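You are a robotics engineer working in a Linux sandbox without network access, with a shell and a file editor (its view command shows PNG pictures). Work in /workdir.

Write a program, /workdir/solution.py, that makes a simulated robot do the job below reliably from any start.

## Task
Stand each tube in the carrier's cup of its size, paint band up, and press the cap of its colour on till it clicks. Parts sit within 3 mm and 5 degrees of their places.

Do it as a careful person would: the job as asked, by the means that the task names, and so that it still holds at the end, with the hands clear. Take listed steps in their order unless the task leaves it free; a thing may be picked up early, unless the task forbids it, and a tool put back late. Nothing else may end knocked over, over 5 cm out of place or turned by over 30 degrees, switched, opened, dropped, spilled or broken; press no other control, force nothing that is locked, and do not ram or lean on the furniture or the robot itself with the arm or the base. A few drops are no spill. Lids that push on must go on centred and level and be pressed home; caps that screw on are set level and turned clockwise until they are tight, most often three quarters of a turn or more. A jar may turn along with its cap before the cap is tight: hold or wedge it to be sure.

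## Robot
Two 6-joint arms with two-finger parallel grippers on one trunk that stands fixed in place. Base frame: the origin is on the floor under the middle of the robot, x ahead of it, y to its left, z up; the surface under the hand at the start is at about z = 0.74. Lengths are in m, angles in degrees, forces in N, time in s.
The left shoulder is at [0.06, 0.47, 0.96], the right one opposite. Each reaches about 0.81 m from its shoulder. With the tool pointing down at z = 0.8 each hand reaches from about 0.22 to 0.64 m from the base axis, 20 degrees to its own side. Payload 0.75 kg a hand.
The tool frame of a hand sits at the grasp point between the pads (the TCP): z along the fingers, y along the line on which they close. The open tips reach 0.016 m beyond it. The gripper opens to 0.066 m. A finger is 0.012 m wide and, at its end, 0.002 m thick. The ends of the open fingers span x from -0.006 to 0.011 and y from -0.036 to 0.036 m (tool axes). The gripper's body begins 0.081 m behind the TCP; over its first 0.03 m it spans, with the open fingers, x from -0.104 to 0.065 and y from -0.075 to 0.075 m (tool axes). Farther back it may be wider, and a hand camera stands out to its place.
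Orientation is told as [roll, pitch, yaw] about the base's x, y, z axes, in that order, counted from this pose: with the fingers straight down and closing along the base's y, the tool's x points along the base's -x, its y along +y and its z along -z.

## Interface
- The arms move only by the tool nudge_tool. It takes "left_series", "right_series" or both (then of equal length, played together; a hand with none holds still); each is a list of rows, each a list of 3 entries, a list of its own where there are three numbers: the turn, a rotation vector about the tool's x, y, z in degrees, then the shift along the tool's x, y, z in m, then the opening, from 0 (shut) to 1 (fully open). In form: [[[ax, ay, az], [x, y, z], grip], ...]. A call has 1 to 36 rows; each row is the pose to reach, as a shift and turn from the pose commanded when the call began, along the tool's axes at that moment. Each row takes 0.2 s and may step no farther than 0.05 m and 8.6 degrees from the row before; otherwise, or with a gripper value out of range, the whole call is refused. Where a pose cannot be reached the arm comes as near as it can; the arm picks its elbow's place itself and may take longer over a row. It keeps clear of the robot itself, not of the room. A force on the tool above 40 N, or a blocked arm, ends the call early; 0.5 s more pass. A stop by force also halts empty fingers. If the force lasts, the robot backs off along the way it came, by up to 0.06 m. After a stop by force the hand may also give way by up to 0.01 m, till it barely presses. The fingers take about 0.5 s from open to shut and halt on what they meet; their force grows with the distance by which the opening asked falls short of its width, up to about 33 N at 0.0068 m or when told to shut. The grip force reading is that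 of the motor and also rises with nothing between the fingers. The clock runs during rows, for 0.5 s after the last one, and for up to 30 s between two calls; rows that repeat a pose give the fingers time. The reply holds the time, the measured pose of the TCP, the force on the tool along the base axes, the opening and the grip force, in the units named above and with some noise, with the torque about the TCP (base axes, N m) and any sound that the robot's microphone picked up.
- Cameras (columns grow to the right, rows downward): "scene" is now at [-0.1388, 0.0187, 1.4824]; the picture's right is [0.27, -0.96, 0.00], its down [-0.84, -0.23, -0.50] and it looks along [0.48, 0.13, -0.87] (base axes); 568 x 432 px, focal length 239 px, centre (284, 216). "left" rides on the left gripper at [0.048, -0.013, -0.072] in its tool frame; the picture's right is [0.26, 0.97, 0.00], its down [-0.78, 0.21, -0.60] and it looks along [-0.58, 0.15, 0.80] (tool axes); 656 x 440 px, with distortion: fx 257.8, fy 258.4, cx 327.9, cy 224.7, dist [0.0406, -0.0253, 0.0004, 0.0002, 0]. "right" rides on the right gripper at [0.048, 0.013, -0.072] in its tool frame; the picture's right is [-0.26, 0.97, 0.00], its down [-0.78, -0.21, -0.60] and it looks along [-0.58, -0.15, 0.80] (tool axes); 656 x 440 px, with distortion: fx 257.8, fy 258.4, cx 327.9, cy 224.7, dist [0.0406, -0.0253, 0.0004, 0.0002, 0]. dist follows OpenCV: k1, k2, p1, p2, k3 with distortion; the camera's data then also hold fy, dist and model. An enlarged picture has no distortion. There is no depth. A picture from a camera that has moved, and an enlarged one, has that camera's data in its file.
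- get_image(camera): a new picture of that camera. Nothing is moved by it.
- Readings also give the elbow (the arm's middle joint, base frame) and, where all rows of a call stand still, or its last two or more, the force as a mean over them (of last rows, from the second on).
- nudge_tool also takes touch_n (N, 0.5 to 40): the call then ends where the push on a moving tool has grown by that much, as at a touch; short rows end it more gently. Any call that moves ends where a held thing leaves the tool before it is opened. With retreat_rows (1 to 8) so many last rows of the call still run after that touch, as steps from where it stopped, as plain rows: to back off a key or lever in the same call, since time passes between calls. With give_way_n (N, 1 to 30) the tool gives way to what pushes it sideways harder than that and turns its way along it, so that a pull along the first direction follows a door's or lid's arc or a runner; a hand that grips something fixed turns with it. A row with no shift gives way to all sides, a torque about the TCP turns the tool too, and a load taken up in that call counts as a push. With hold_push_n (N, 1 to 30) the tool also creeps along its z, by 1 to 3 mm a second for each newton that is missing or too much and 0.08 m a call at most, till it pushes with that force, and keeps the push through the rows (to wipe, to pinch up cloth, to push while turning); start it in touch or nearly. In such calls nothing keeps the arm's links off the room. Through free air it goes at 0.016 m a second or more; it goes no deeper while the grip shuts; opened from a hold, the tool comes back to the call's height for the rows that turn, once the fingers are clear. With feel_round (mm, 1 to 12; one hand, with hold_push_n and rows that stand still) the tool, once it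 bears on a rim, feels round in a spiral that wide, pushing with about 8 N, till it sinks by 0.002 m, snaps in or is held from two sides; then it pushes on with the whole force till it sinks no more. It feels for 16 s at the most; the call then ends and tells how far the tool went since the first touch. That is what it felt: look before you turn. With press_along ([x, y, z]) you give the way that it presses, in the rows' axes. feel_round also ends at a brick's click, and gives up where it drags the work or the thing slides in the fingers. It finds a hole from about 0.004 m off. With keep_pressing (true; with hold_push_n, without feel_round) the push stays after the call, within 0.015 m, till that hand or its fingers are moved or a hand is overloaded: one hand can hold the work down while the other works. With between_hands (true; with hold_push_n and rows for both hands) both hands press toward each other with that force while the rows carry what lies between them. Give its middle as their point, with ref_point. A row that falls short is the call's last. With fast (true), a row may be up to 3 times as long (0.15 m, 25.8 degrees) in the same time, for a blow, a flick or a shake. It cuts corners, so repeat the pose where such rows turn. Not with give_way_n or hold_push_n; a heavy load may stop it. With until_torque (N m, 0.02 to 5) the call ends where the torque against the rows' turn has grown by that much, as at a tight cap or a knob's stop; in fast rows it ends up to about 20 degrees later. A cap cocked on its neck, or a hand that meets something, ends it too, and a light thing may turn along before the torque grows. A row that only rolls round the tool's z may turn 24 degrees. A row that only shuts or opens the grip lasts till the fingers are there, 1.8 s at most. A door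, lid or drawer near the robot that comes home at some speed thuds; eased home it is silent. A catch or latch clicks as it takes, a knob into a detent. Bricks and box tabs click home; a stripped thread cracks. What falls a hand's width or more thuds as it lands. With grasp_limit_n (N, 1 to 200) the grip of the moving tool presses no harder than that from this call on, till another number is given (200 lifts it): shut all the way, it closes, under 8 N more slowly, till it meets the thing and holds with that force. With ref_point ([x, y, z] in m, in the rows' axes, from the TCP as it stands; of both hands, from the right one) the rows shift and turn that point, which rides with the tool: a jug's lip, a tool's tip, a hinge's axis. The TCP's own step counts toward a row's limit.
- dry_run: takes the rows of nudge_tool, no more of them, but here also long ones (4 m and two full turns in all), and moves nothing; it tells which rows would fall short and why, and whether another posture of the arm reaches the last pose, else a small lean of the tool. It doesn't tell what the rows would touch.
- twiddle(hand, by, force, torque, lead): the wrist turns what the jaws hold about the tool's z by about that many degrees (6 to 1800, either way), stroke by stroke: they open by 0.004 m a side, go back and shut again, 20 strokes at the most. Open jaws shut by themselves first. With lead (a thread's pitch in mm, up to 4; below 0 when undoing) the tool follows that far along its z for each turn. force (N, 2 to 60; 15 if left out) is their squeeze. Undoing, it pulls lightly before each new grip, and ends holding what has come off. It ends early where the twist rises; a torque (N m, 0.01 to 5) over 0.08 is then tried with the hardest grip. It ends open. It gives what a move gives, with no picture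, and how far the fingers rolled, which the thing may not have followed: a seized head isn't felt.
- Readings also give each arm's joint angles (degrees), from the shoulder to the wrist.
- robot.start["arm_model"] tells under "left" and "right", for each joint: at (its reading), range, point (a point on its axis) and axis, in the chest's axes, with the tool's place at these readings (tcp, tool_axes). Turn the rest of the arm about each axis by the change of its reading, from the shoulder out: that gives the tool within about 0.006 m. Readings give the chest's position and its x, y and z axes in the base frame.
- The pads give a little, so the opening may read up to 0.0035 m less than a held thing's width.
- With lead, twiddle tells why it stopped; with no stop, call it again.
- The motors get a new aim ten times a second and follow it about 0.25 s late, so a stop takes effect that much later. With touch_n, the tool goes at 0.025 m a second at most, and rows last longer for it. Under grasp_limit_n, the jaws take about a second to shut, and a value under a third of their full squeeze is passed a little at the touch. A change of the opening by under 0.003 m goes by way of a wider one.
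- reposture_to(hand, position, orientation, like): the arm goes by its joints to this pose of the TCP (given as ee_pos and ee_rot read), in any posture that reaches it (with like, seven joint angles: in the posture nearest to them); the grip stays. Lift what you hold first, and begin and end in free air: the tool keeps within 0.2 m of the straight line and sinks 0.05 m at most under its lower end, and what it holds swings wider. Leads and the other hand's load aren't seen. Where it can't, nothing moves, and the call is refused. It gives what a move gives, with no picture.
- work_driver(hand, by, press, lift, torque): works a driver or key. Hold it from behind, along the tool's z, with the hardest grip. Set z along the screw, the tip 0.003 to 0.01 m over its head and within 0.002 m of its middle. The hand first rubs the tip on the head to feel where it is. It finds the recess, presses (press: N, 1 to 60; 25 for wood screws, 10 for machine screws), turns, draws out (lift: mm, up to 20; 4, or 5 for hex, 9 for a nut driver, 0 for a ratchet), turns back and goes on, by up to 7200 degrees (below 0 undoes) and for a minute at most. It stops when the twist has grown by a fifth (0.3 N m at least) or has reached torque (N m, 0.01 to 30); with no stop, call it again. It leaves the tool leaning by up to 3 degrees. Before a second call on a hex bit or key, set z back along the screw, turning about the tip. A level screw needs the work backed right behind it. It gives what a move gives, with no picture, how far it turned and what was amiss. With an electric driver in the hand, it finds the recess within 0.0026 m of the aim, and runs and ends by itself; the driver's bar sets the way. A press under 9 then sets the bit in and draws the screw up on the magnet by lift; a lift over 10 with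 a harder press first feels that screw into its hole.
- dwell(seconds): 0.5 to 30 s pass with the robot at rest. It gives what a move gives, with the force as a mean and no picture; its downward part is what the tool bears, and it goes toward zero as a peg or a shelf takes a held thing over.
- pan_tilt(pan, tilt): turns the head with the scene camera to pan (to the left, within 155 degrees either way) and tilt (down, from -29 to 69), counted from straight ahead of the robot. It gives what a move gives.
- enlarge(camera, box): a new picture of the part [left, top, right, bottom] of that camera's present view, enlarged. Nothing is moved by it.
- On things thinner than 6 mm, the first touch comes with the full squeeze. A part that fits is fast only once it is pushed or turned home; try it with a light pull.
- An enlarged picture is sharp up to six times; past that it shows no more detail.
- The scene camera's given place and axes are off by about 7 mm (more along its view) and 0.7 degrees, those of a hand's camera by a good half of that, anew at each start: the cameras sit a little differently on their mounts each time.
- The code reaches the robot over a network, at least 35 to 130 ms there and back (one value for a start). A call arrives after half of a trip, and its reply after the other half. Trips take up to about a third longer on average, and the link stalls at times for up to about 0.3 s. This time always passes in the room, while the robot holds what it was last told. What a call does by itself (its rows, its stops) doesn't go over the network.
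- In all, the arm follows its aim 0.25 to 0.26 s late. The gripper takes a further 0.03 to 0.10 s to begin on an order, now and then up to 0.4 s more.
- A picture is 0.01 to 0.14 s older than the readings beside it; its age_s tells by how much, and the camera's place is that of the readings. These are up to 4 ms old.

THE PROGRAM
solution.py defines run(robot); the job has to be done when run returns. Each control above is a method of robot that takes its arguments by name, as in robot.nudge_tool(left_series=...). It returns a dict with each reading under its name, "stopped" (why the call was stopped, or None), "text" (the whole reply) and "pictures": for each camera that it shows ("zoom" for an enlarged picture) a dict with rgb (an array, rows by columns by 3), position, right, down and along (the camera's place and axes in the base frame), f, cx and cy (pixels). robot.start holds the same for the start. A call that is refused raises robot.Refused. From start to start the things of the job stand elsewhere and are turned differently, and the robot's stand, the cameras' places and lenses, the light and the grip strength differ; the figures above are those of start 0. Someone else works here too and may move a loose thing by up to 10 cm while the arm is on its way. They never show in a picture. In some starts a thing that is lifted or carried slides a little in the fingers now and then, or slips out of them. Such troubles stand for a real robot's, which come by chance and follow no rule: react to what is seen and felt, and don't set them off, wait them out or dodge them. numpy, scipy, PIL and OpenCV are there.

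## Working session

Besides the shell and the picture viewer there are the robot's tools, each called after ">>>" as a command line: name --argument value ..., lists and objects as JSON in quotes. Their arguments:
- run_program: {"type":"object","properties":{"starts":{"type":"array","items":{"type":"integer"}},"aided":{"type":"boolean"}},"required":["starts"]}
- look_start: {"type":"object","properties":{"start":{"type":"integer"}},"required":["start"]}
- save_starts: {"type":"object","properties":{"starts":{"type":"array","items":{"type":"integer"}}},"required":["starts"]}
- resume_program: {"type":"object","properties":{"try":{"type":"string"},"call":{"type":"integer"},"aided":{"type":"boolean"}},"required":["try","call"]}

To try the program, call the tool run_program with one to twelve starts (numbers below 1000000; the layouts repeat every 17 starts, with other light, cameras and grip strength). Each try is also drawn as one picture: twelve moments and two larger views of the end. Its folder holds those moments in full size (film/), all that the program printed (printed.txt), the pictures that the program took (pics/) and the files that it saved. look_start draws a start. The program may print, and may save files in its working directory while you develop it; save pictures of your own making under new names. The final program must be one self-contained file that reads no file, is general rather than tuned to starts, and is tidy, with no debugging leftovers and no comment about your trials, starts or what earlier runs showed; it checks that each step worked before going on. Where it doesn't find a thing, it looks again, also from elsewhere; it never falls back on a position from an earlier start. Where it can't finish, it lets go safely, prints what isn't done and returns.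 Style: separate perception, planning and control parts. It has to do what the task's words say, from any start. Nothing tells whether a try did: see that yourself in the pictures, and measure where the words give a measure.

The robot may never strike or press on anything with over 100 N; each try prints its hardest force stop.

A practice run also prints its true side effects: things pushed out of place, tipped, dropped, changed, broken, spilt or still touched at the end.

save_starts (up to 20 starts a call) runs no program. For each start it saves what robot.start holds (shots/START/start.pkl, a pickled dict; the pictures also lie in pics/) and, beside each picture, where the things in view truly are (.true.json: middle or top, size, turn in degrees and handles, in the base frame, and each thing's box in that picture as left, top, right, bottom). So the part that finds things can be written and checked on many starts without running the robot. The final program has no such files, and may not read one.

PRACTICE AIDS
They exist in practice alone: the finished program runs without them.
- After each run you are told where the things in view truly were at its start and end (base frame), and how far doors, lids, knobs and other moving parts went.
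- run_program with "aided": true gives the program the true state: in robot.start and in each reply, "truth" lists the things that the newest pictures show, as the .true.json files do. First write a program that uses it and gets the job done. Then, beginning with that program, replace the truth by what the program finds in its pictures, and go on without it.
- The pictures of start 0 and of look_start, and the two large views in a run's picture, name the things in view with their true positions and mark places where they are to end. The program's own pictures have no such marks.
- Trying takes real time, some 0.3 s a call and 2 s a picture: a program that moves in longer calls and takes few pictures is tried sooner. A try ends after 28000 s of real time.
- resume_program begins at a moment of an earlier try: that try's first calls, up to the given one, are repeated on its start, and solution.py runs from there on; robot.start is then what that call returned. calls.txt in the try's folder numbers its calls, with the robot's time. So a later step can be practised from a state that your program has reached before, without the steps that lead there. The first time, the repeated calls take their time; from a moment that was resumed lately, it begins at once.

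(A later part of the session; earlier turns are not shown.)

```bash
cd /workdir/dev; for f in t14.py t37.py t38.py t39.py off.py ld.py drop.py dbg.py build.py; do echo "=== $f"; cat $f; done
```

```text
=== t14.py
"""dry plan of the whole job on each layout"""
from off import *
import sys
def dry(b,pl,verbose=True):
    out=[]; ok=True
    order=pl.order(list(pl.caps.values()))
    for cap in order:
        for part in (cap.mate,cap):
            txt=part.name.replace(' ','')[:1]+part.name.split()[1][0]+':'
            for k in range(6):
                L=b.layout(); side=b.parent[part]
                if side is None:
                    st=pl.best_picking(part,L)
                    if st.cost==np.inf: txt+='NOPICK'; ok=False; break
                    b.joints[st.side]=st.q; b.hang(part,st.side,b.pose(st.side)@st.grip,np.eye(6)); txt+='%s%.0f(%.1f)'%(st.side[0].upper(),np.arccos(-st.grip[2,2])/DEG,st.cost)
                    continue
                g=b.local[part]; d=pl.placing(side,part,g,L); t=pl.passing_on(part,L)(side,g) if d.cost>pl.EASY else d
                if t.cost<d.cost and t.side!=side:
                    gi,ta=pl.meeting(part,side,t.grip); b.joints[ta.side]=ta.q; b.hang(part,ta.side,b.pose(ta.side)@ta.grip,np.eye(6)); txt+='>H%.0f'%(np.arccos(-t.grip[2,2])/DEG); b.joints[side]=pl.parked(side)
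                elif t.cost<d.cost:
                    b.hang(part,None,b.chains[side].pose(t.q)@t.grip,np.eye(6)); txt+='>T'
                elif d.cost==np.inf: txt+='NOPLACE'; ok=False; break
                else:
                    try: w=pl.waiting(part,d); txt+='[%.1f %d]'%(d.cost,1000*(b.chains[side].pose(w)[2,3]-b.chains[side].pose(d.q)[2,3]))
                    except Setback: txt+='NOWAIT'; ok=False
                    break
            b.hang(part,part.mate,part.home(b.layout()),np.eye(6)); out.append(txt)
            for s in SIDES: b.joints[s]=pl.parked(s)
    return ok,' '.join(out)
if __name__=='__main__':
  for i in map(int,sys.argv[1:]):
    t=time.time(); b,pl=setup(i); ok,txt=dry(b,pl); print(i,ok,'%.0fs'%(time.time()-t),txt,flush=True)
=== t37.py
"""placing cost of each part with all the others finished"""
from off import *
import sys
for i in map(int,sys.argv[1:]):
    b,pl=setup(i); L=b.layout()
    for c in TUBE_RADII:
        for p in (pl.tubes[c],pl.caps[c]): L[p]=p.home(L)
    out=[]
    for c in TUBE_RADII:
        t,cap=pl.tubes[c],pl.caps[c]; Lt={k:v for k,v in L.items() if k is not cap}
        a=pl.best_placing(t,Lt).cost; a2=pl.best_placing(t,Lt,height=0.034).cost
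        a3=cheapest(pl.placing(s,t,grip_pose(sl*DEG,h,0.002),Lt) for s in SIDES for sl in (35,42,50,58) for h in (0.01,0.03,0.05))
        d=pl.best_placing(cap,L).cost
        d2=cheapest(pl.placing(s,cap,grip_pose(sl*DEG,0.002,0.009),L) for s in SIDES for sl in (35,44,52,60,66,72,80))
        out.append('%s(%.2f %.2f) T %.1f/%.1f/%.1f C %.1f/%.1f'%(c[0],*L[t][:2,3],a,a2,a3.cost,d,d2.cost))
    print(i,' | '.join(out),flush=True)
=== t38.py
from off import *
b,pl=setup(1); t=pl.tubes['green']
for tilt in (0,8,14):
  for dz in (0,-0.003):
    pose=pose_of((0.52,0.328,0.776+dz),rotation(0,0,-3*DEG)@rotation(0,np.pi/2+tilt*DEG,0)); b.hang(t,None,pose,np.eye(6)); L=b.layout()
    obst=pl.obstacles(L,(t,)); st=pl.best_picking(t,L); print(tilt,dz,'best',st.cost)
    ok=[(round(inverse(g)[2,3],3),int(np.arctan2(g[0,2],-g[2,2])/DEG),round(s.cost,1)) for e,g in pl.grips(t,pose)+pl.odd_grips(t,pose) for s in [pl.best_stance('left',t,g,pose,obst)] if s.cost<np.inf]
    print('  ',ok)
=== t39.py
"""dry recovery of a fallen part at a random stage"""
from off import *
import sys
def chain(b,pl,part,swing=False):
    txt=''
    for k in range(8):
        L=b.layout(); side=b.parent[part]
        if side is None:
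            for s in SIDES: b.joints[s]=pl.parked(s)
            st=pl.best_picking(part,L)
            if st.cost==np.inf: return False,txt+'NOPICK'
            b.joints[st.side]=st.q; b.hang(part,st.side,b.pose(st.side)@st.grip,np.eye(6))
            h=inverse(st.grip)[2,3]
            txt+='%s%.0f/%.0f(%.1f)'%(st.side[0].upper(),np.arctan2(st.grip[0,2],-st.grip[2,2])/DEG,h*1000,st.cost)
            if swing and abs(h)>0.03 and isinstance(part,Tube):
                pads=b.pose(st.side)@pose_of((PAD_X,0,0.002)); P=b.pose(part)
                P=min((pads@pose_of(axes=rotation(0,a*DEG,0))@inverse(pads)@P for a in (-20,20)),key=lambda T:T[2,3]); b.hang(part,st.side,P,np.eye(6)); txt+='~'
            continue
        g=b.local[part]; d=pl.placing(side,part,g,L); t=pl.passing_on(part,L)(side,g) if d.cost>pl.EASY else d
        if t.cost<d.cost and t.side!=side:
            try: gi,ta=pl.meeting(part,side,t.grip) if pl.meeting.__code__.co_argcount==4 else pl.meeting(part,side,g,t.grip)
            except Setback: return False,txt+'NOMEET'
            b.joints[ta.side]=ta.q; b.hang(part,ta.side,b.pose(ta.side)@ta.grip,np.eye(6)); txt+='>H%.0f/%.0f'%(np.arccos(-t.grip[2,2])/DEG,1000*inverse(t.grip)[2,3]); b.joints[side]=pl.parked(side)
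        elif t.cost<d.cost or d.cost==np.inf:
            if t.cost==np.inf:
                t=pl.resting(side,part); txt+='!'
                if t.cost==np.inf: return False,txt+'NOREST'
            P=b.chains[side].pose(t.q)@t.grip
            if isinstance(part,Tube): P=lying(np.r_[P[:2,3],TABLE+part.radius],np.arctan2(P[1,2],P[0,2]))
            b.hang(part,None,P,np.eye(6)); txt+='>T(%.2f %.2f)'%tuple(P[:2,3])
        else:
            try: pl.waiting(part,d); return True,txt+'[%.1f]'%d.cost
            except Setback: return False,txt+'NOWAIT'
    return False,txt+'LOOP'
def case(seed,kind='tube'):
    r=np.random.default_rng(seed); b,pl=setup(seed%17); order=pl.order(list(pl.caps.values())); k=r.integers(4)
    for cap in order[:k]:
        for p in (cap.mate,cap): b.hang(p,p.mate,p.home(b.layout()),np.eye(6))
    part=order[k].mate
    if kind=='cap': b.hang(part,part.mate,part.home(b.layout()),np.eye(6)); part=order[k]
    was=b.pose(part); obst=pl.obstacles(b.layout(),(part,)); C=b.pose(pl.carrier)
    if kind=='tube' and r.random()<0.25:
        pose=shifted(was,(r.uniform(-.04,.04),0,0))@pose_of(axes=rotation(r.normal()*3*DEG,r.normal()*4*DEG,0)); where='rack'
    else:
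        where='table'
        while True:
            xy=np.array([r.uniform(.22,.70),r.uniform(-.4,.5)])
            if kind=='tube' or r.random()<0.3: pose=lying(np.r_[xy,TABLE+part.radius],r.uniform(0,6.283))
            else:
                pose=pose_of(np.r_[xy,TABLE+part.half])
                if r.random()<0.4: pose=overturned(pose)
            B=carry_balls(pose,part.balls()); Bc=carry(inverse(C),B[:,:3])
            on_plate=np.any((abs(Bc[:,0])<.1445+part.radius*.7)&(abs(Bc[:,1]+.006)<.041+part.radius*.7))
            F=np.array(b.fixtures)[:,:2]; in_rack=np.any(np.all((B[:,:2]>F.min(0)-(0.02,0.05))&(B[:,:2]<F.max(0)+(0.02,0.05)),axis=1))
            if obst.gap(B)>-0.001 and not on_plate and not in_rack: break
    b.hang(part,None,pose,np.eye(6))
    return b,pl,part,'%d %s k%d %s (%.2f %.2f) %4.0f %3.0f gap %.0f'%(seed,part.name,k,where,*pose[:2,3],np.arctan2(pose[1,2],pose[0,2])/DEG,lean_of(pose)/DEG,1000*obst.gap(carry_balls(pose,part.balls())))
if __name__=='__main__':
    n=good=0
    for seed in range(int(sys.argv[2]),int(sys.argv[3])):
        b,pl,part,txt=case(seed,sys.argv[1]); t=time.time(); ok,how=chain(b,pl,part,True); n+=1; good+=ok
        print('ok  ' if ok else 'FAIL',txt,how,'%.0fs'%(time.time()-t),flush=True)
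    print(good,'of',n)
=== off.py
"""offline helpers: a belief from the truth of a saved start"""
import pickle,json,time
from core import *
np.set_printoptions(precision=2, suppress=True, linewidth=200)
def setup(i):
    start=pickle.load(open(f'/workdir/shots/{i}/start.pkl','rb'))
    things=json.load(open(f'/workdir/shots/{i}/pics/000_scene.true.json'))['things']
    carrier=Carrier(); tubes={c:Tube(c,carrier) for c in TUBE_RADII}; caps={c:Cap(tubes[c]) for c in TUBE_RADII}
    parts=[carrier,*tubes.values(),*caps.values()]
    b=Belief({s:Chain(s,start) for s in SIDES},parts)
    for s in SIDES: b.joints[s]=np.delete(start[s+'_joint angles'],2)*DEG
    for t in things:
        c=np.array(t['centre'],float)
        if t['name']=='tube carrier':
            R=rotation(0,0,t['yaw']*DEG); b.hang(carrier,None,pose_of(np.r_[c[:2],TABLE]+R@(0,0.006,0),R),spreads(1,1,1,1,1,1))
        elif t['name']=='end cap':
            col={26:'yellow',31:'red',36:'blue',41:'green'}[int(round(t['size'][0]*1000))]
            b.hang(caps[col],None,pose_of(c),spreads(1,1,1,1,1,1))
        elif 'banded' in t['name']:
            col=t['name'].split()[0]
            b.hang(tubes[col],None,lying(c,np.pi if col=='yellow' else 0),spreads(1,1,1,1,1,1))
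    pl=Planner(b,carrier); pl.tubes=tubes; pl.caps=caps
    for tube in tubes.values():
        pose=b.pose(tube); across=unit(np.cross(pose[:3,2],UP))
        for along in (-0.04,0.04):
            centre=carry(pose,along*UP); b.fixtures.append(np.r_[centre[:2],TABLE+0.018,across,0.04,0.009])
    for s in SIDES: b.joints[s]=pl.parked(s)
    return b,pl
=== ld.py
"""load a state dump into a belief and planner"""
import pickle,glob
from core import *
np.set_printoptions(precision=2, suppress=True, linewidth=200)
def load(run,n):
    run='/workdir/runs/'+run
    first=pickle.load(open(sorted(glob.glob(run+'/st/*.pkl'))[0],'rb'))
    S=pickle.load(open(run+'/st/%04d.pkl'%n,'rb')); start=S['start'] or pickle.load(open('/workdir/shots/%d/start.pkl'%(int(run.split('start')[-1])%17),'rb'))
    carrier=Carrier(); tubes={c:Tube(c,carrier) for c in TUBE_RADII}; caps={c:Cap(tubes[c]) for c in TUBE_RADII}
    parts=[carrier,*tubes.values(),*caps.values()]; N={p.name:p for p in parts}
    b=Belief({s:Chain(s,start) for s in SIDES},parts)
    for k,v in S['belief'].items(): setattr(b,k,v)
    b.parent={N.get(k,k):N.get(v,v) for k,v in S['parent'].items()}
    b.local={N.get(k,k):v for k,v in S['local'].items()}
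    pl=Planner(b,carrier); pl.tubes=tubes; pl.caps=caps; return b,pl,S
=== drop.py

# practice only: let each part fall once, some moves after it was picked
DROP = dict(count=None, done=set())
def _picked(self, r, part, stance):
    DBG['limit'] = 16
    if 'rnd' not in DBG or DBG['n'] < DBG.get('lastpick', 0): DBG['rnd'] = np.random.default_rng(int(abs(DBG['start']['left_ee_pos'][0]) * 1e4) + int(DBG['start']['pictures']['scene']['f'] * 100)); DROP['done'] = set()
    DBG['lastpick'] = DBG['n']
    if part.name not in DROP['done'] and (DROP_KINDS in part.name):
        DROP.update(count=int(DBG['rnd'].integers(1, 7)), side=stance.side); DROP['done'].add(part.name)
wrap(Skills, 'pick', after=_picked)
def _sent(self, r, aim):
    if DROP['count'] is not None and self.side == DROP['side']:
        DROP['count'] -= 1
        if DROP['count'] <= 0 and self.belief.held_by(self.side):
            DROP['count'] = None
            say('   ## DROP', DBG['n'], self.belief.held_by(self.side).name, self.belief.pose(self.belief.held_by(self.side))[:3, 3].round(3) * 1000)
            self.set_fingers(self.width + 0.006); self.set_fingers(0); self.stopped = True
            raise Setback('practice drop')
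wrap(Arm, 'send', after=_sent)
DROP_KINDS = 'cap'
=== dbg.py


# ======================= practice-only instrumentation =======================
import pickle, time, traceback, copy, os
np.set_printoptions(precision=2, suppress=True, linewidth=200)
OUT = None
DBG = dict(n=0, real=0, truth={}, looks=[], calls=[], job=None, pics=0)
def say(*a): print(*a, file=OUT, flush=True)
def truth_pose(part):
    t = DBG['truth'].get(part.name)
    if t is None: return None
    c = np.array(t['centre'], float)
    if isinstance(part, Carrier):
        R = rotation(0, 0, t['yaw'] * DEG)
        return pose_of(np.r_[c[:2], TABLE] + R @ (0, 0.006, 0), R)
    return pose_of(c)
def note_truth(reply):
    for t in reply.get('truth', []) or []:
        n = t['name']
        if n == 'tube carrier': n = 'carrier'
        elif n.endswith('banded tube'): n = n.split()[0] + ' tube'
        elif n == 'end cap':
            n = {26: 'yellow', 31: 'red', 36: 'blue', 41: 'green'}.get(int(round(t['size'][0] * 1000)), '?') + ' cap'
        else: continue
        old = DBG['truth'].get(n)
        job = DBG['job']
        if old and job and length(np.array(old['centre']) - t['centre']) > 0.012:
            part = [p for p in job.parts if p.name == n]
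            if part and job.belief.parent.get(part[0]) not in SIDES: say('   ## MOVED', DBG['n'], n, old['centre'], '->', t['centre'], t['yaw'], t['tilt'])
        DBG['truth'][n] = t
def err(belief, part):
    T = truth_pose(part)
    if T is None or not belief.knows(part): return ''
    return 'err %s tilt %s/%.1f' % ((belief.pose(part)[:3, 3] - T[:3, 3]) * 1000, DBG['truth'][part.name]['tilt'], lean_of(belief.pose(part)) / DEG)
def wrap(cls, name, before=None, after=None):
    f = getattr(cls, name)
    def g(self, *a, **k):
        if before: before(self, *a, **k)
        r = f(self, *a, **k)
        if after: after(self, r, *a, **k)
        return r
    setattr(cls, name, g)
def _call(self, r, name, **k):
    DBG['n'] += 1; DBG['real'] += 1
    note_truth(r)
    DBG['force'] = {s: r[s + '_contact_force'] for s in SIDES if s + '_contact_force' in r} or DBG.get('force')
    DBG['calls'].append(dict(n=DBG['n'], name=name, kw=k, r={a: b for a, b in r.items() if a not in ('pictures', 'text')}))
    if r.get('stopped'): say('   ## STOP', DBG['n'], name, r['stopped'])
    if r.get('heard'): say('   ## heard', DBG['n'], r['heard'])
wrap(Rig, 'call', after=_call)
def _admit(self, view, camera, picture):
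    view.n = DBG['n']; view.meta = {a: b for a, b in picture.items() if a != 'rgb'}
wrap(Eyes, 'admit', after=_admit)
def _sight_before(self, view, part, leeway=None):
    DBG['snap'] = pickle.dumps(self.belief.__dict__) if False else None
def overlay(eyes, view, part, s):
    if not hasattr(view, 'canvas'): view.canvas = np.ascontiguousarray(view.rgb[:, :, ::-1].astype(np.uint8))
    fit = OutlineFit(view, part, eyes.hider(view, part)); tr = fit.trace(s.pose)
    if not tr.count: return
    off, found = fit.find_edges(tr, 1.5 * max(1.0, np.median(tr.scale) / 4000))
    for p, o, f, sc in zip(tr.pixels, off, found, tr.scale):
        cv2.circle(view.canvas, tuple(int(v) for v in p * 16), 14, (0, 255, 0) if f and abs(o) < 1.7 * np.hypot(.45, .00015 * sc) else (255, 0, 255), -1, cv2.LINE_AA, 4)
    os.makedirs('ov', exist_ok=True); cv2.imwrite('ov/%03d_%s.jpg' % (view.n, view.node[1]), view.canvas, [1, 92])
    return tr.count
def _sight(self, s, view, part, leeway=None):
    DBG['last'] = (view, part, s, leeway is not None)
    if DBG.get('infind') and s is not None and not self.convincing(s):
        say('      poor', view.n, view.node[1], part.name, 'seen %.2f share %.2f surprise %.1f' % (s.seen, s.share, s.surprise))
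wrap(Eyes, 'sight', after=_sight)
def _find_before(self, view, part, *a):
    DBG['infind'] = True
    b = self.belief
    DBG['looks'].append(dict(n=view.n, camera=view.node[1], meta=view.meta, part=part.name, joints=copy.deepcopy(b.joints), openings=dict(b.openings),
        errors=copy.deepcopy(b.errors), expect=b.expect(part, view.node), cam=b.pose(view.node), layout={p.name: T for p, T in b.layout().items()},
        parents={p.name: getattr(b.parent[p], 'name', b.parent[p]) for p in b.layout()}, truth=copy.deepcopy(DBG['truth'])))
    DBG['prev'] = b.expect(part, view.node)[0]
def _find(self, r, view, part, *a):
    DBG['infind'] = False
    _, _, s, wide = DBG['last']; DBG['looks'][-1].update(result=r, sighting=None if s is None else tuple(s))
    if s is None: return
    cnt = overlay(self, view, part, s)
    d = (self.belief.pose(view.node)[:3, :3] @ (s.pose[:3, 3] - DBG['prev'][:3, 3])) * 1000
    say('    ', view.n, view.node[1], part.name, r + (' WIDE' if wide else ''), 'n', cnt, 'share %.2f sur %.1f' % (s.share, s.surprise), 'innov', d, err(self.belief, part))
wrap(Eyes, 'find', _find_before, _find)
def _search(self, r, part):
    say('   search', part.name, r, self.belief.pose(part)[:3, 3] * 1000 if r else '', err(self.belief, part))
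    if r: self.confirm(part)
wrap(Survey, 'search', after=_search)
def _init(self, r, robot):
    DBG.update(n=0, real=0, truth={}, looks=[], calls=[], setbacks=0)
    DBG['job'] = self; DBG['start'] = robot.start; note_truth(robot.start)
wrap(Job, '__init__', after=_init)
def arm_report(b):
    for s in SIDES:
        sd = np.sqrt(np.diag(b.covariance))
        say('  ', s, 'off', b.errors[s][0] / DEG, 'sd', sd[b.block[s]][:6] / DEG, 'flex', b.errors[s][1] / DEG)
        if s in b.mounts:
            say('      mount', to_twist(inverse(b.mounts[s]) @ b.local['camera', s]) * np.r_[[1000] * 3, [1 / DEG] * 3], 'sd', sd[b.block['camera', s]] * np.r_[[1000] * 3, [1 / DEG] * 3])
def short(x):
    return getattr(x, 'name', None) or (x if isinstance(x, (str, int, float, Exception)) else '')
for _cls in (Job, Skills):
  for _name in [n for n, f in vars(_cls).items() if callable(f) and not isinstance(f, staticmethod) and not n.startswith('_') and n not in QUIET]:
    def _b(self, *a, _name=_name, **k):
        say('%d [%.0fs cpu %.0f] %s' % (DBG['n'], time.time() - DBG['t0'], time.process_time(), _name), *[short(x) for x in a])
    wrap(_cls, _name, before=_b)
def _observed(self, r, side, parts, helpers=(), focus=None):
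    if len(parts) == 2 and self.belief.parent.get(parts[1]) == side:
        part = parts[1]; b = self.belief
        end = carry(b.pose(part), -part.half * UP) - self.mouth(part)
        sd = np.sqrt(np.diag(b.expect(part, parts[0])[1]))[:3] * 1000
        say('   => offset', end * 1000, 'sd', sd, 'lean %.1f' % (lean_of(b.pose(part)) / DEG), 'local', b.local[part][:3, 3] * 1000, 'slant %.1f' % (np.arccos(-b.local[part][2, 2]) / DEG), 'F', DBG['force'][side], 'w %.1f' % (self.arms[side].width * 1000))
wrap(Eyes, 'observe', after=lambda self, r, *a, **k: _observed(DBG['job'].skills, r, *a, **k))
def _brought(self, r, side, tool):
    now = self.belief.pose(side)
    say('      step', DBG['n'], 'miss', (now[:3, 3] - tool[:3, 3]) * 1000, 'turn', tool[:3, :3] @ to_twist(inverse(tool) @ now)[3:] / DEG, 'F', DBG['force'][side])
wrap(Skills, 'bring', after=_brought)
def _ran(self, r, start, posture):
    b = self.belief; now = b.pose(self.side); tool = self.chain.pose(posture)
    say('      runup', DBG['n'], 'miss', (now[:3, 3] - tool[:3, 3]) * 1000, 'dq', (posture - start) / DEG, 'q', posture / DEG)
wrap(Arm, 'run_up', after=_ran)
def _sunk(self, r, side, part, gap):
    end = carry(self.belief.pose(part), -part.half * UP) - self.mouth(part)
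    say('      sunk', DBG['n'], part.name, 'to %.1f' % (gap * 1000), end * 1000, 'F', DBG['force'][side])
wrap(Skills, 'sink', after=_sunk)
wrap(Job, 'calibrate', after=lambda self, r, side: arm_report(self.belief))
def node_name(n): return getattr(n, 'name', n)
def dump_state(job, *a):
    b = job.belief; os.makedirs('st', exist_ok=True)
    S = dict(start={k: (v if k != 'pictures' else {c: {a: b for a, b in p.items() if a != 'rgb'} for c, p in v.items()}) for k, v in DBG['start'].items()},
        belief={k: getattr(b, k) for k in ('joints', 'openings', 'errors', 'mounts', 'fixtures', 'covariance')},
        parent={node_name(k): node_name(v) for k, v in b.parent.items()}, local={node_name(k): v for k, v in b.local.items()},
        arms={s: {k: getattr(a, k) for k in ('q', 'aim', 'width', 'trims', 'opening')} for s, a in job.rig.arms.items()},
        order=[c.colour for c in job.order], truth=DBG['truth'], n=DBG['n'], real=DBG['real'], clicked=[p.name for p in job.skills.clicked])
    DBG['dumped'] = True
    pickle.dump(S, open('st/%04d.pkl' % DBG['real'], 'wb'))
wrap(Job, 'advance', before=dump_state); wrap(Job, 'take_stock', before=dump_state)
def _note(self, r, part, setback):
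    DBG['setbacks'] = DBG.get('setbacks', 0) + 1
    if DBG['setbacks'] > DBG.get('limit', 7): raise SystemExit('too many setbacks (practice limit)')
wrap(Job, 'note', after=_note)
EXTRA
_run = run
def run(robot):
    global OUT
    DBG['t0'] = time.time(); OUT = open('out.txt', 'w')
    try:
        _run(robot)
    except BaseException:
        say(traceback.format_exc()); raise
    finally:
        say('end', DBG['n'], 'calls', round(time.time() - DBG['t0']), 's')
        if DBG['job']: arm_report(DBG['job'].belief)
        pickle.dump(dict(looks=DBG['looks'], calls=DBG['calls']), open('log.pkl', 'wb'))
=== build.py
import sys,glob,py_compile
src=''.join(open(f).read() for f in sorted(glob.glob('/workdir/dev/src/*.py')))
open('/workdir/dev/core.py','w').write(src)
if 'clean' not in sys.argv:
    d=open('/workdir/dev/dbg.py').read().replace('EXTRA',open('/workdir/dev/dbg2.py').read())
    src+="\nQUIET=('travel','park','home','steer','posture_with','sink','posture_for','bring','allow_slide','observe','holds','check_hold','shift','over_mouth','offset','mouth','done','seated','next_part','look_at_load','approach','outlooks')\n"+d
    for f in sys.argv[1:]: src+=open(f).read()
open('/workdir/solution.py','w').write(src)
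py_compile.compile('/workdir/solution.py',doraise=True)
```

```bash
cd /workdir; grep -h "MOVED" runs/*/out.txt | awk '{print $4,$5}' | sort | uniq -c | sort -rn | head -20; grep "MOVED.* carrier" runs/*/out.txt | head; cd dev; export OMP_NUM_THREADS=1 OPENBLAS_NUM_THREADS=1; python3 build.py; (python3 t14.py 0 1 2 3 4 5 6 7 8 > base_a.txt &  python3 t14.py 9 10 11 12 13 14 15 16 > base_b.txt; wait); cat base_a.txt base_b.txt; cat dbg2.py; cat ed.py
```

```text
      9 yellow cap
      4 green cap
      3 blue cap
      1 red cap
      1 blue tube
0 True 10s gt:L72(0.7)[0.1 71] gc:R30(0.1)[0.0 52] bt:L72(0.6)[0.0 148] bc:L15(0.9)[0.0 52] rt:L72(1.0)[0.1 148] rc:R40(1.4)[0.8 52] yt:L90(2.8)[0.6 148] yc:L40(1.1)[0.3 52]
1 True 6s gt:L72(0.9)[0.4 71] gc:L48(2.9)[0.4 52] bt:L72(0.7)[0.1 148] bc:R48(1.7)[0.8 52] rt:L72(1.1)[0.1 148] rc:R40(0.8)[0.1 52] yt:L80(2.0)[0.0 148] yc:R30(0.3)[0.0 52]
2 True 5s yt:L80(5.6)[2.9 71] yc:L55(6.9)[1.7 52] rt:L72(1.7)[0.4 148] rc:R48(1.5)[0.6 52] bt:L72(0.7)[0.1 148] bc:R40(0.7)[0.0 52] gt:L72(0.5)[0.1 148] gc:R30(0.3)[0.0 52]
3 True 6s yt:L80(8.0)>H80[0.8 72] yc:R48(2.8)[2.0 52] rt:L72(1.8)[0.5 148] rc:R40(1.1)[0.4 52] bt:L72(0.7)[0.1 148] bc:R30(0.4)[0.1 52] gt:L72(0.5)[0.1 148] gc:R30(0.3)[0.0 52]
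4 True 6s gt:L72(8.3)>H72[2.9 71] gc:R55(4.7)[1.9 52] bt:L72(5.8)>H72[0.4 148] bc:R40(0.9)[0.2 52] rt:L72(5.6)>H72[0.2 148] rc:R30(0.3)[0.0 52] yt:L72(6.1)>H72[0.2 148] yc:R30(0.0)[0.0 52]
5 True 7s gt:L65(3.1)[2.0 72] gc:R40(1.4)[0.7 52] bt:L72(1.1)[0.5 148] bc:L40(0.8)[0.1 52] rt:L72(1.3)[0.4 148] rc:R40(0.9)[0.2 52] yt:L90(2.7)[0.5 148] yc:R40(1.0)[0.3 52]
6 True 10s bt:L72(1.0)[0.4 72] bc:R30(0.6)[0.3 52] rt:L72(1.8)[0.5 148] rc:R40(1.0)[0.4 52] yt:L80(2.2)[0.1 148] yc:R40(1.1)[0.5 52] gt:L72(4.9)[4.5 148] gc:R40(0.9)[0.4 52]
7 True 7s yt:L80(3.2)[1.4 71] yc:R48(1.7)[0.5 52] rt:L72(1.6)[0.3 148] rc:R40(0.8)[0.1 52] bt:L72(0.7)[0.1 148] bc:R30(0.2)[0.0 52] gt:L72(0.5)[0.1 148] gc:R30(0.3)[0.0 52]
8 True 6s yt:L80(8.0)>H80[0.8 71] yc:R48(3.1)[1.9 52] rt:L72(2.7)[1.4 148] rc:R48(1.7)[0.5 52] bt:L72(1.1)[0.5 148] bc:L30(0.7)[0.7 52] gt:L72(0.5)[0.1 148] gc:L30(0.3)[0.0 52]
9 True 6s yt:L80(2.1)[0.0 72] yc:R48(2.5)[1.2 52] rt:L72(1.8)[0.5 148] rc:R40(0.7)[0.1 52] bt:L72(1.4)[0.8 148] bc:R30(0.3)[0.0 52] gt:L72(3.5)[3.1 148] gc:R30(0.3)[0.0 52]
10 True 17s yt:L80(2.5)[0.0 71] yc:R30(6.0)>TL40(0.8)[0.1 52] bt:L72(0.7)[0.1 148] bc:R48(4.0)[2.9 52] rt:L72(1.6)[0.3 148] rc:R30(6.1)>TL40(1.1)[0.4 52] gt:L72(0.8)[0.4 148] gc:R40(0.8)[0.1 52]
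11 True 5s yt:L80(9.4)>H80[2.3 72] yc:R55(5.3)[2.0 52] rt:L72(6.7)>H72[0.5 148] rc:R48(1.3)[0.4 52] bt:L72(5.5)>H72[0.2 148] bc:R30(0.4)[0.1 52] gt:L72(5.4)>H72[0.2 148] gc:R30(0.3)[0.0 52]
12 True 9s rt:L72(1.4)[0.1 72] rc:R30(0.3)[0.0 52] yt:L80(4.7)[1.4 148] yc:R30(0.3)[0.0 52] bt:L72(0.7)[0.1 148] bc:R30(1.5)[1.2 52] gt:L72(0.4)[0.0 148] gc:R48(4.1)[3.4 52]
13 True 6s gt:L72(2.1)[1.6 72] gc:R48(2.5)[1.3 52] bt:L72(0.8)[0.2 148] bc:R40(1.1)[0.4 52] rt:L72(1.1)[0.1 148] rc:R30(0.5)[0.2 52] yt:L80(2.0)[0.0 148] yc:R30(0.3)[0.0 52]
14 True 8s yt:L72(6.5)>H72[0.2 71] yc:R30(0.3)[0.0 52] rt:L65(4.2)[2.0 148] rc:R30(0.4)[0.2 52] bt:L72(1.2)[0.6 148] bc:R30(0.5)[0.2 52] gt:L72(0.6)[0.1 148] gc:R30(0.5)[0.2 52]
15 True 19s yt:L80(2.0)[0.1 72] yc:R30(6.0)>TL40(0.8)[0.1 52] bt:L72(0.7)[0.1 148] bc:L40(0.8)[0.1 52] rt:L72(1.7)[0.3 148] rc:R30(6.4)>TL40(1.0)[0.4 52] gt:L72(0.8)[0.5 148] gc:R30(0.4)[0.1 52]
16 True 6s yt:L72(6.7)>H72[0.4 71] yc:R40(1.0)[0.4 52] rt:L80(7.0)>H72[0.4 148] rc:R40(0.7)[0.1 52] bt:L72(5.6)>H72[0.3 148] bc:R30(0.5)[0.2 52] gt:L72(0.8)[0.3 148] gc:R30(0.4)[0.1 52]
def sub(p,*pairs):
    p='/workdir/dev/'+p
    s=open(p).read()
    for a,b in pairs:
        assert s.count(a)==1,(p,a,s.count(a))
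        s=s.replace(a,b)
    open(p,'w').write(s)
def between(p,a,b,new):
    p='/workdir/dev/'+p
    s=open(p).read(); assert s.count(a)==1,(a,s.count(a)); i=s.index(a); j=s.index(b,i) if b else len(s)
    open(p,'w').write(s[:i]+new+s[j:])
```

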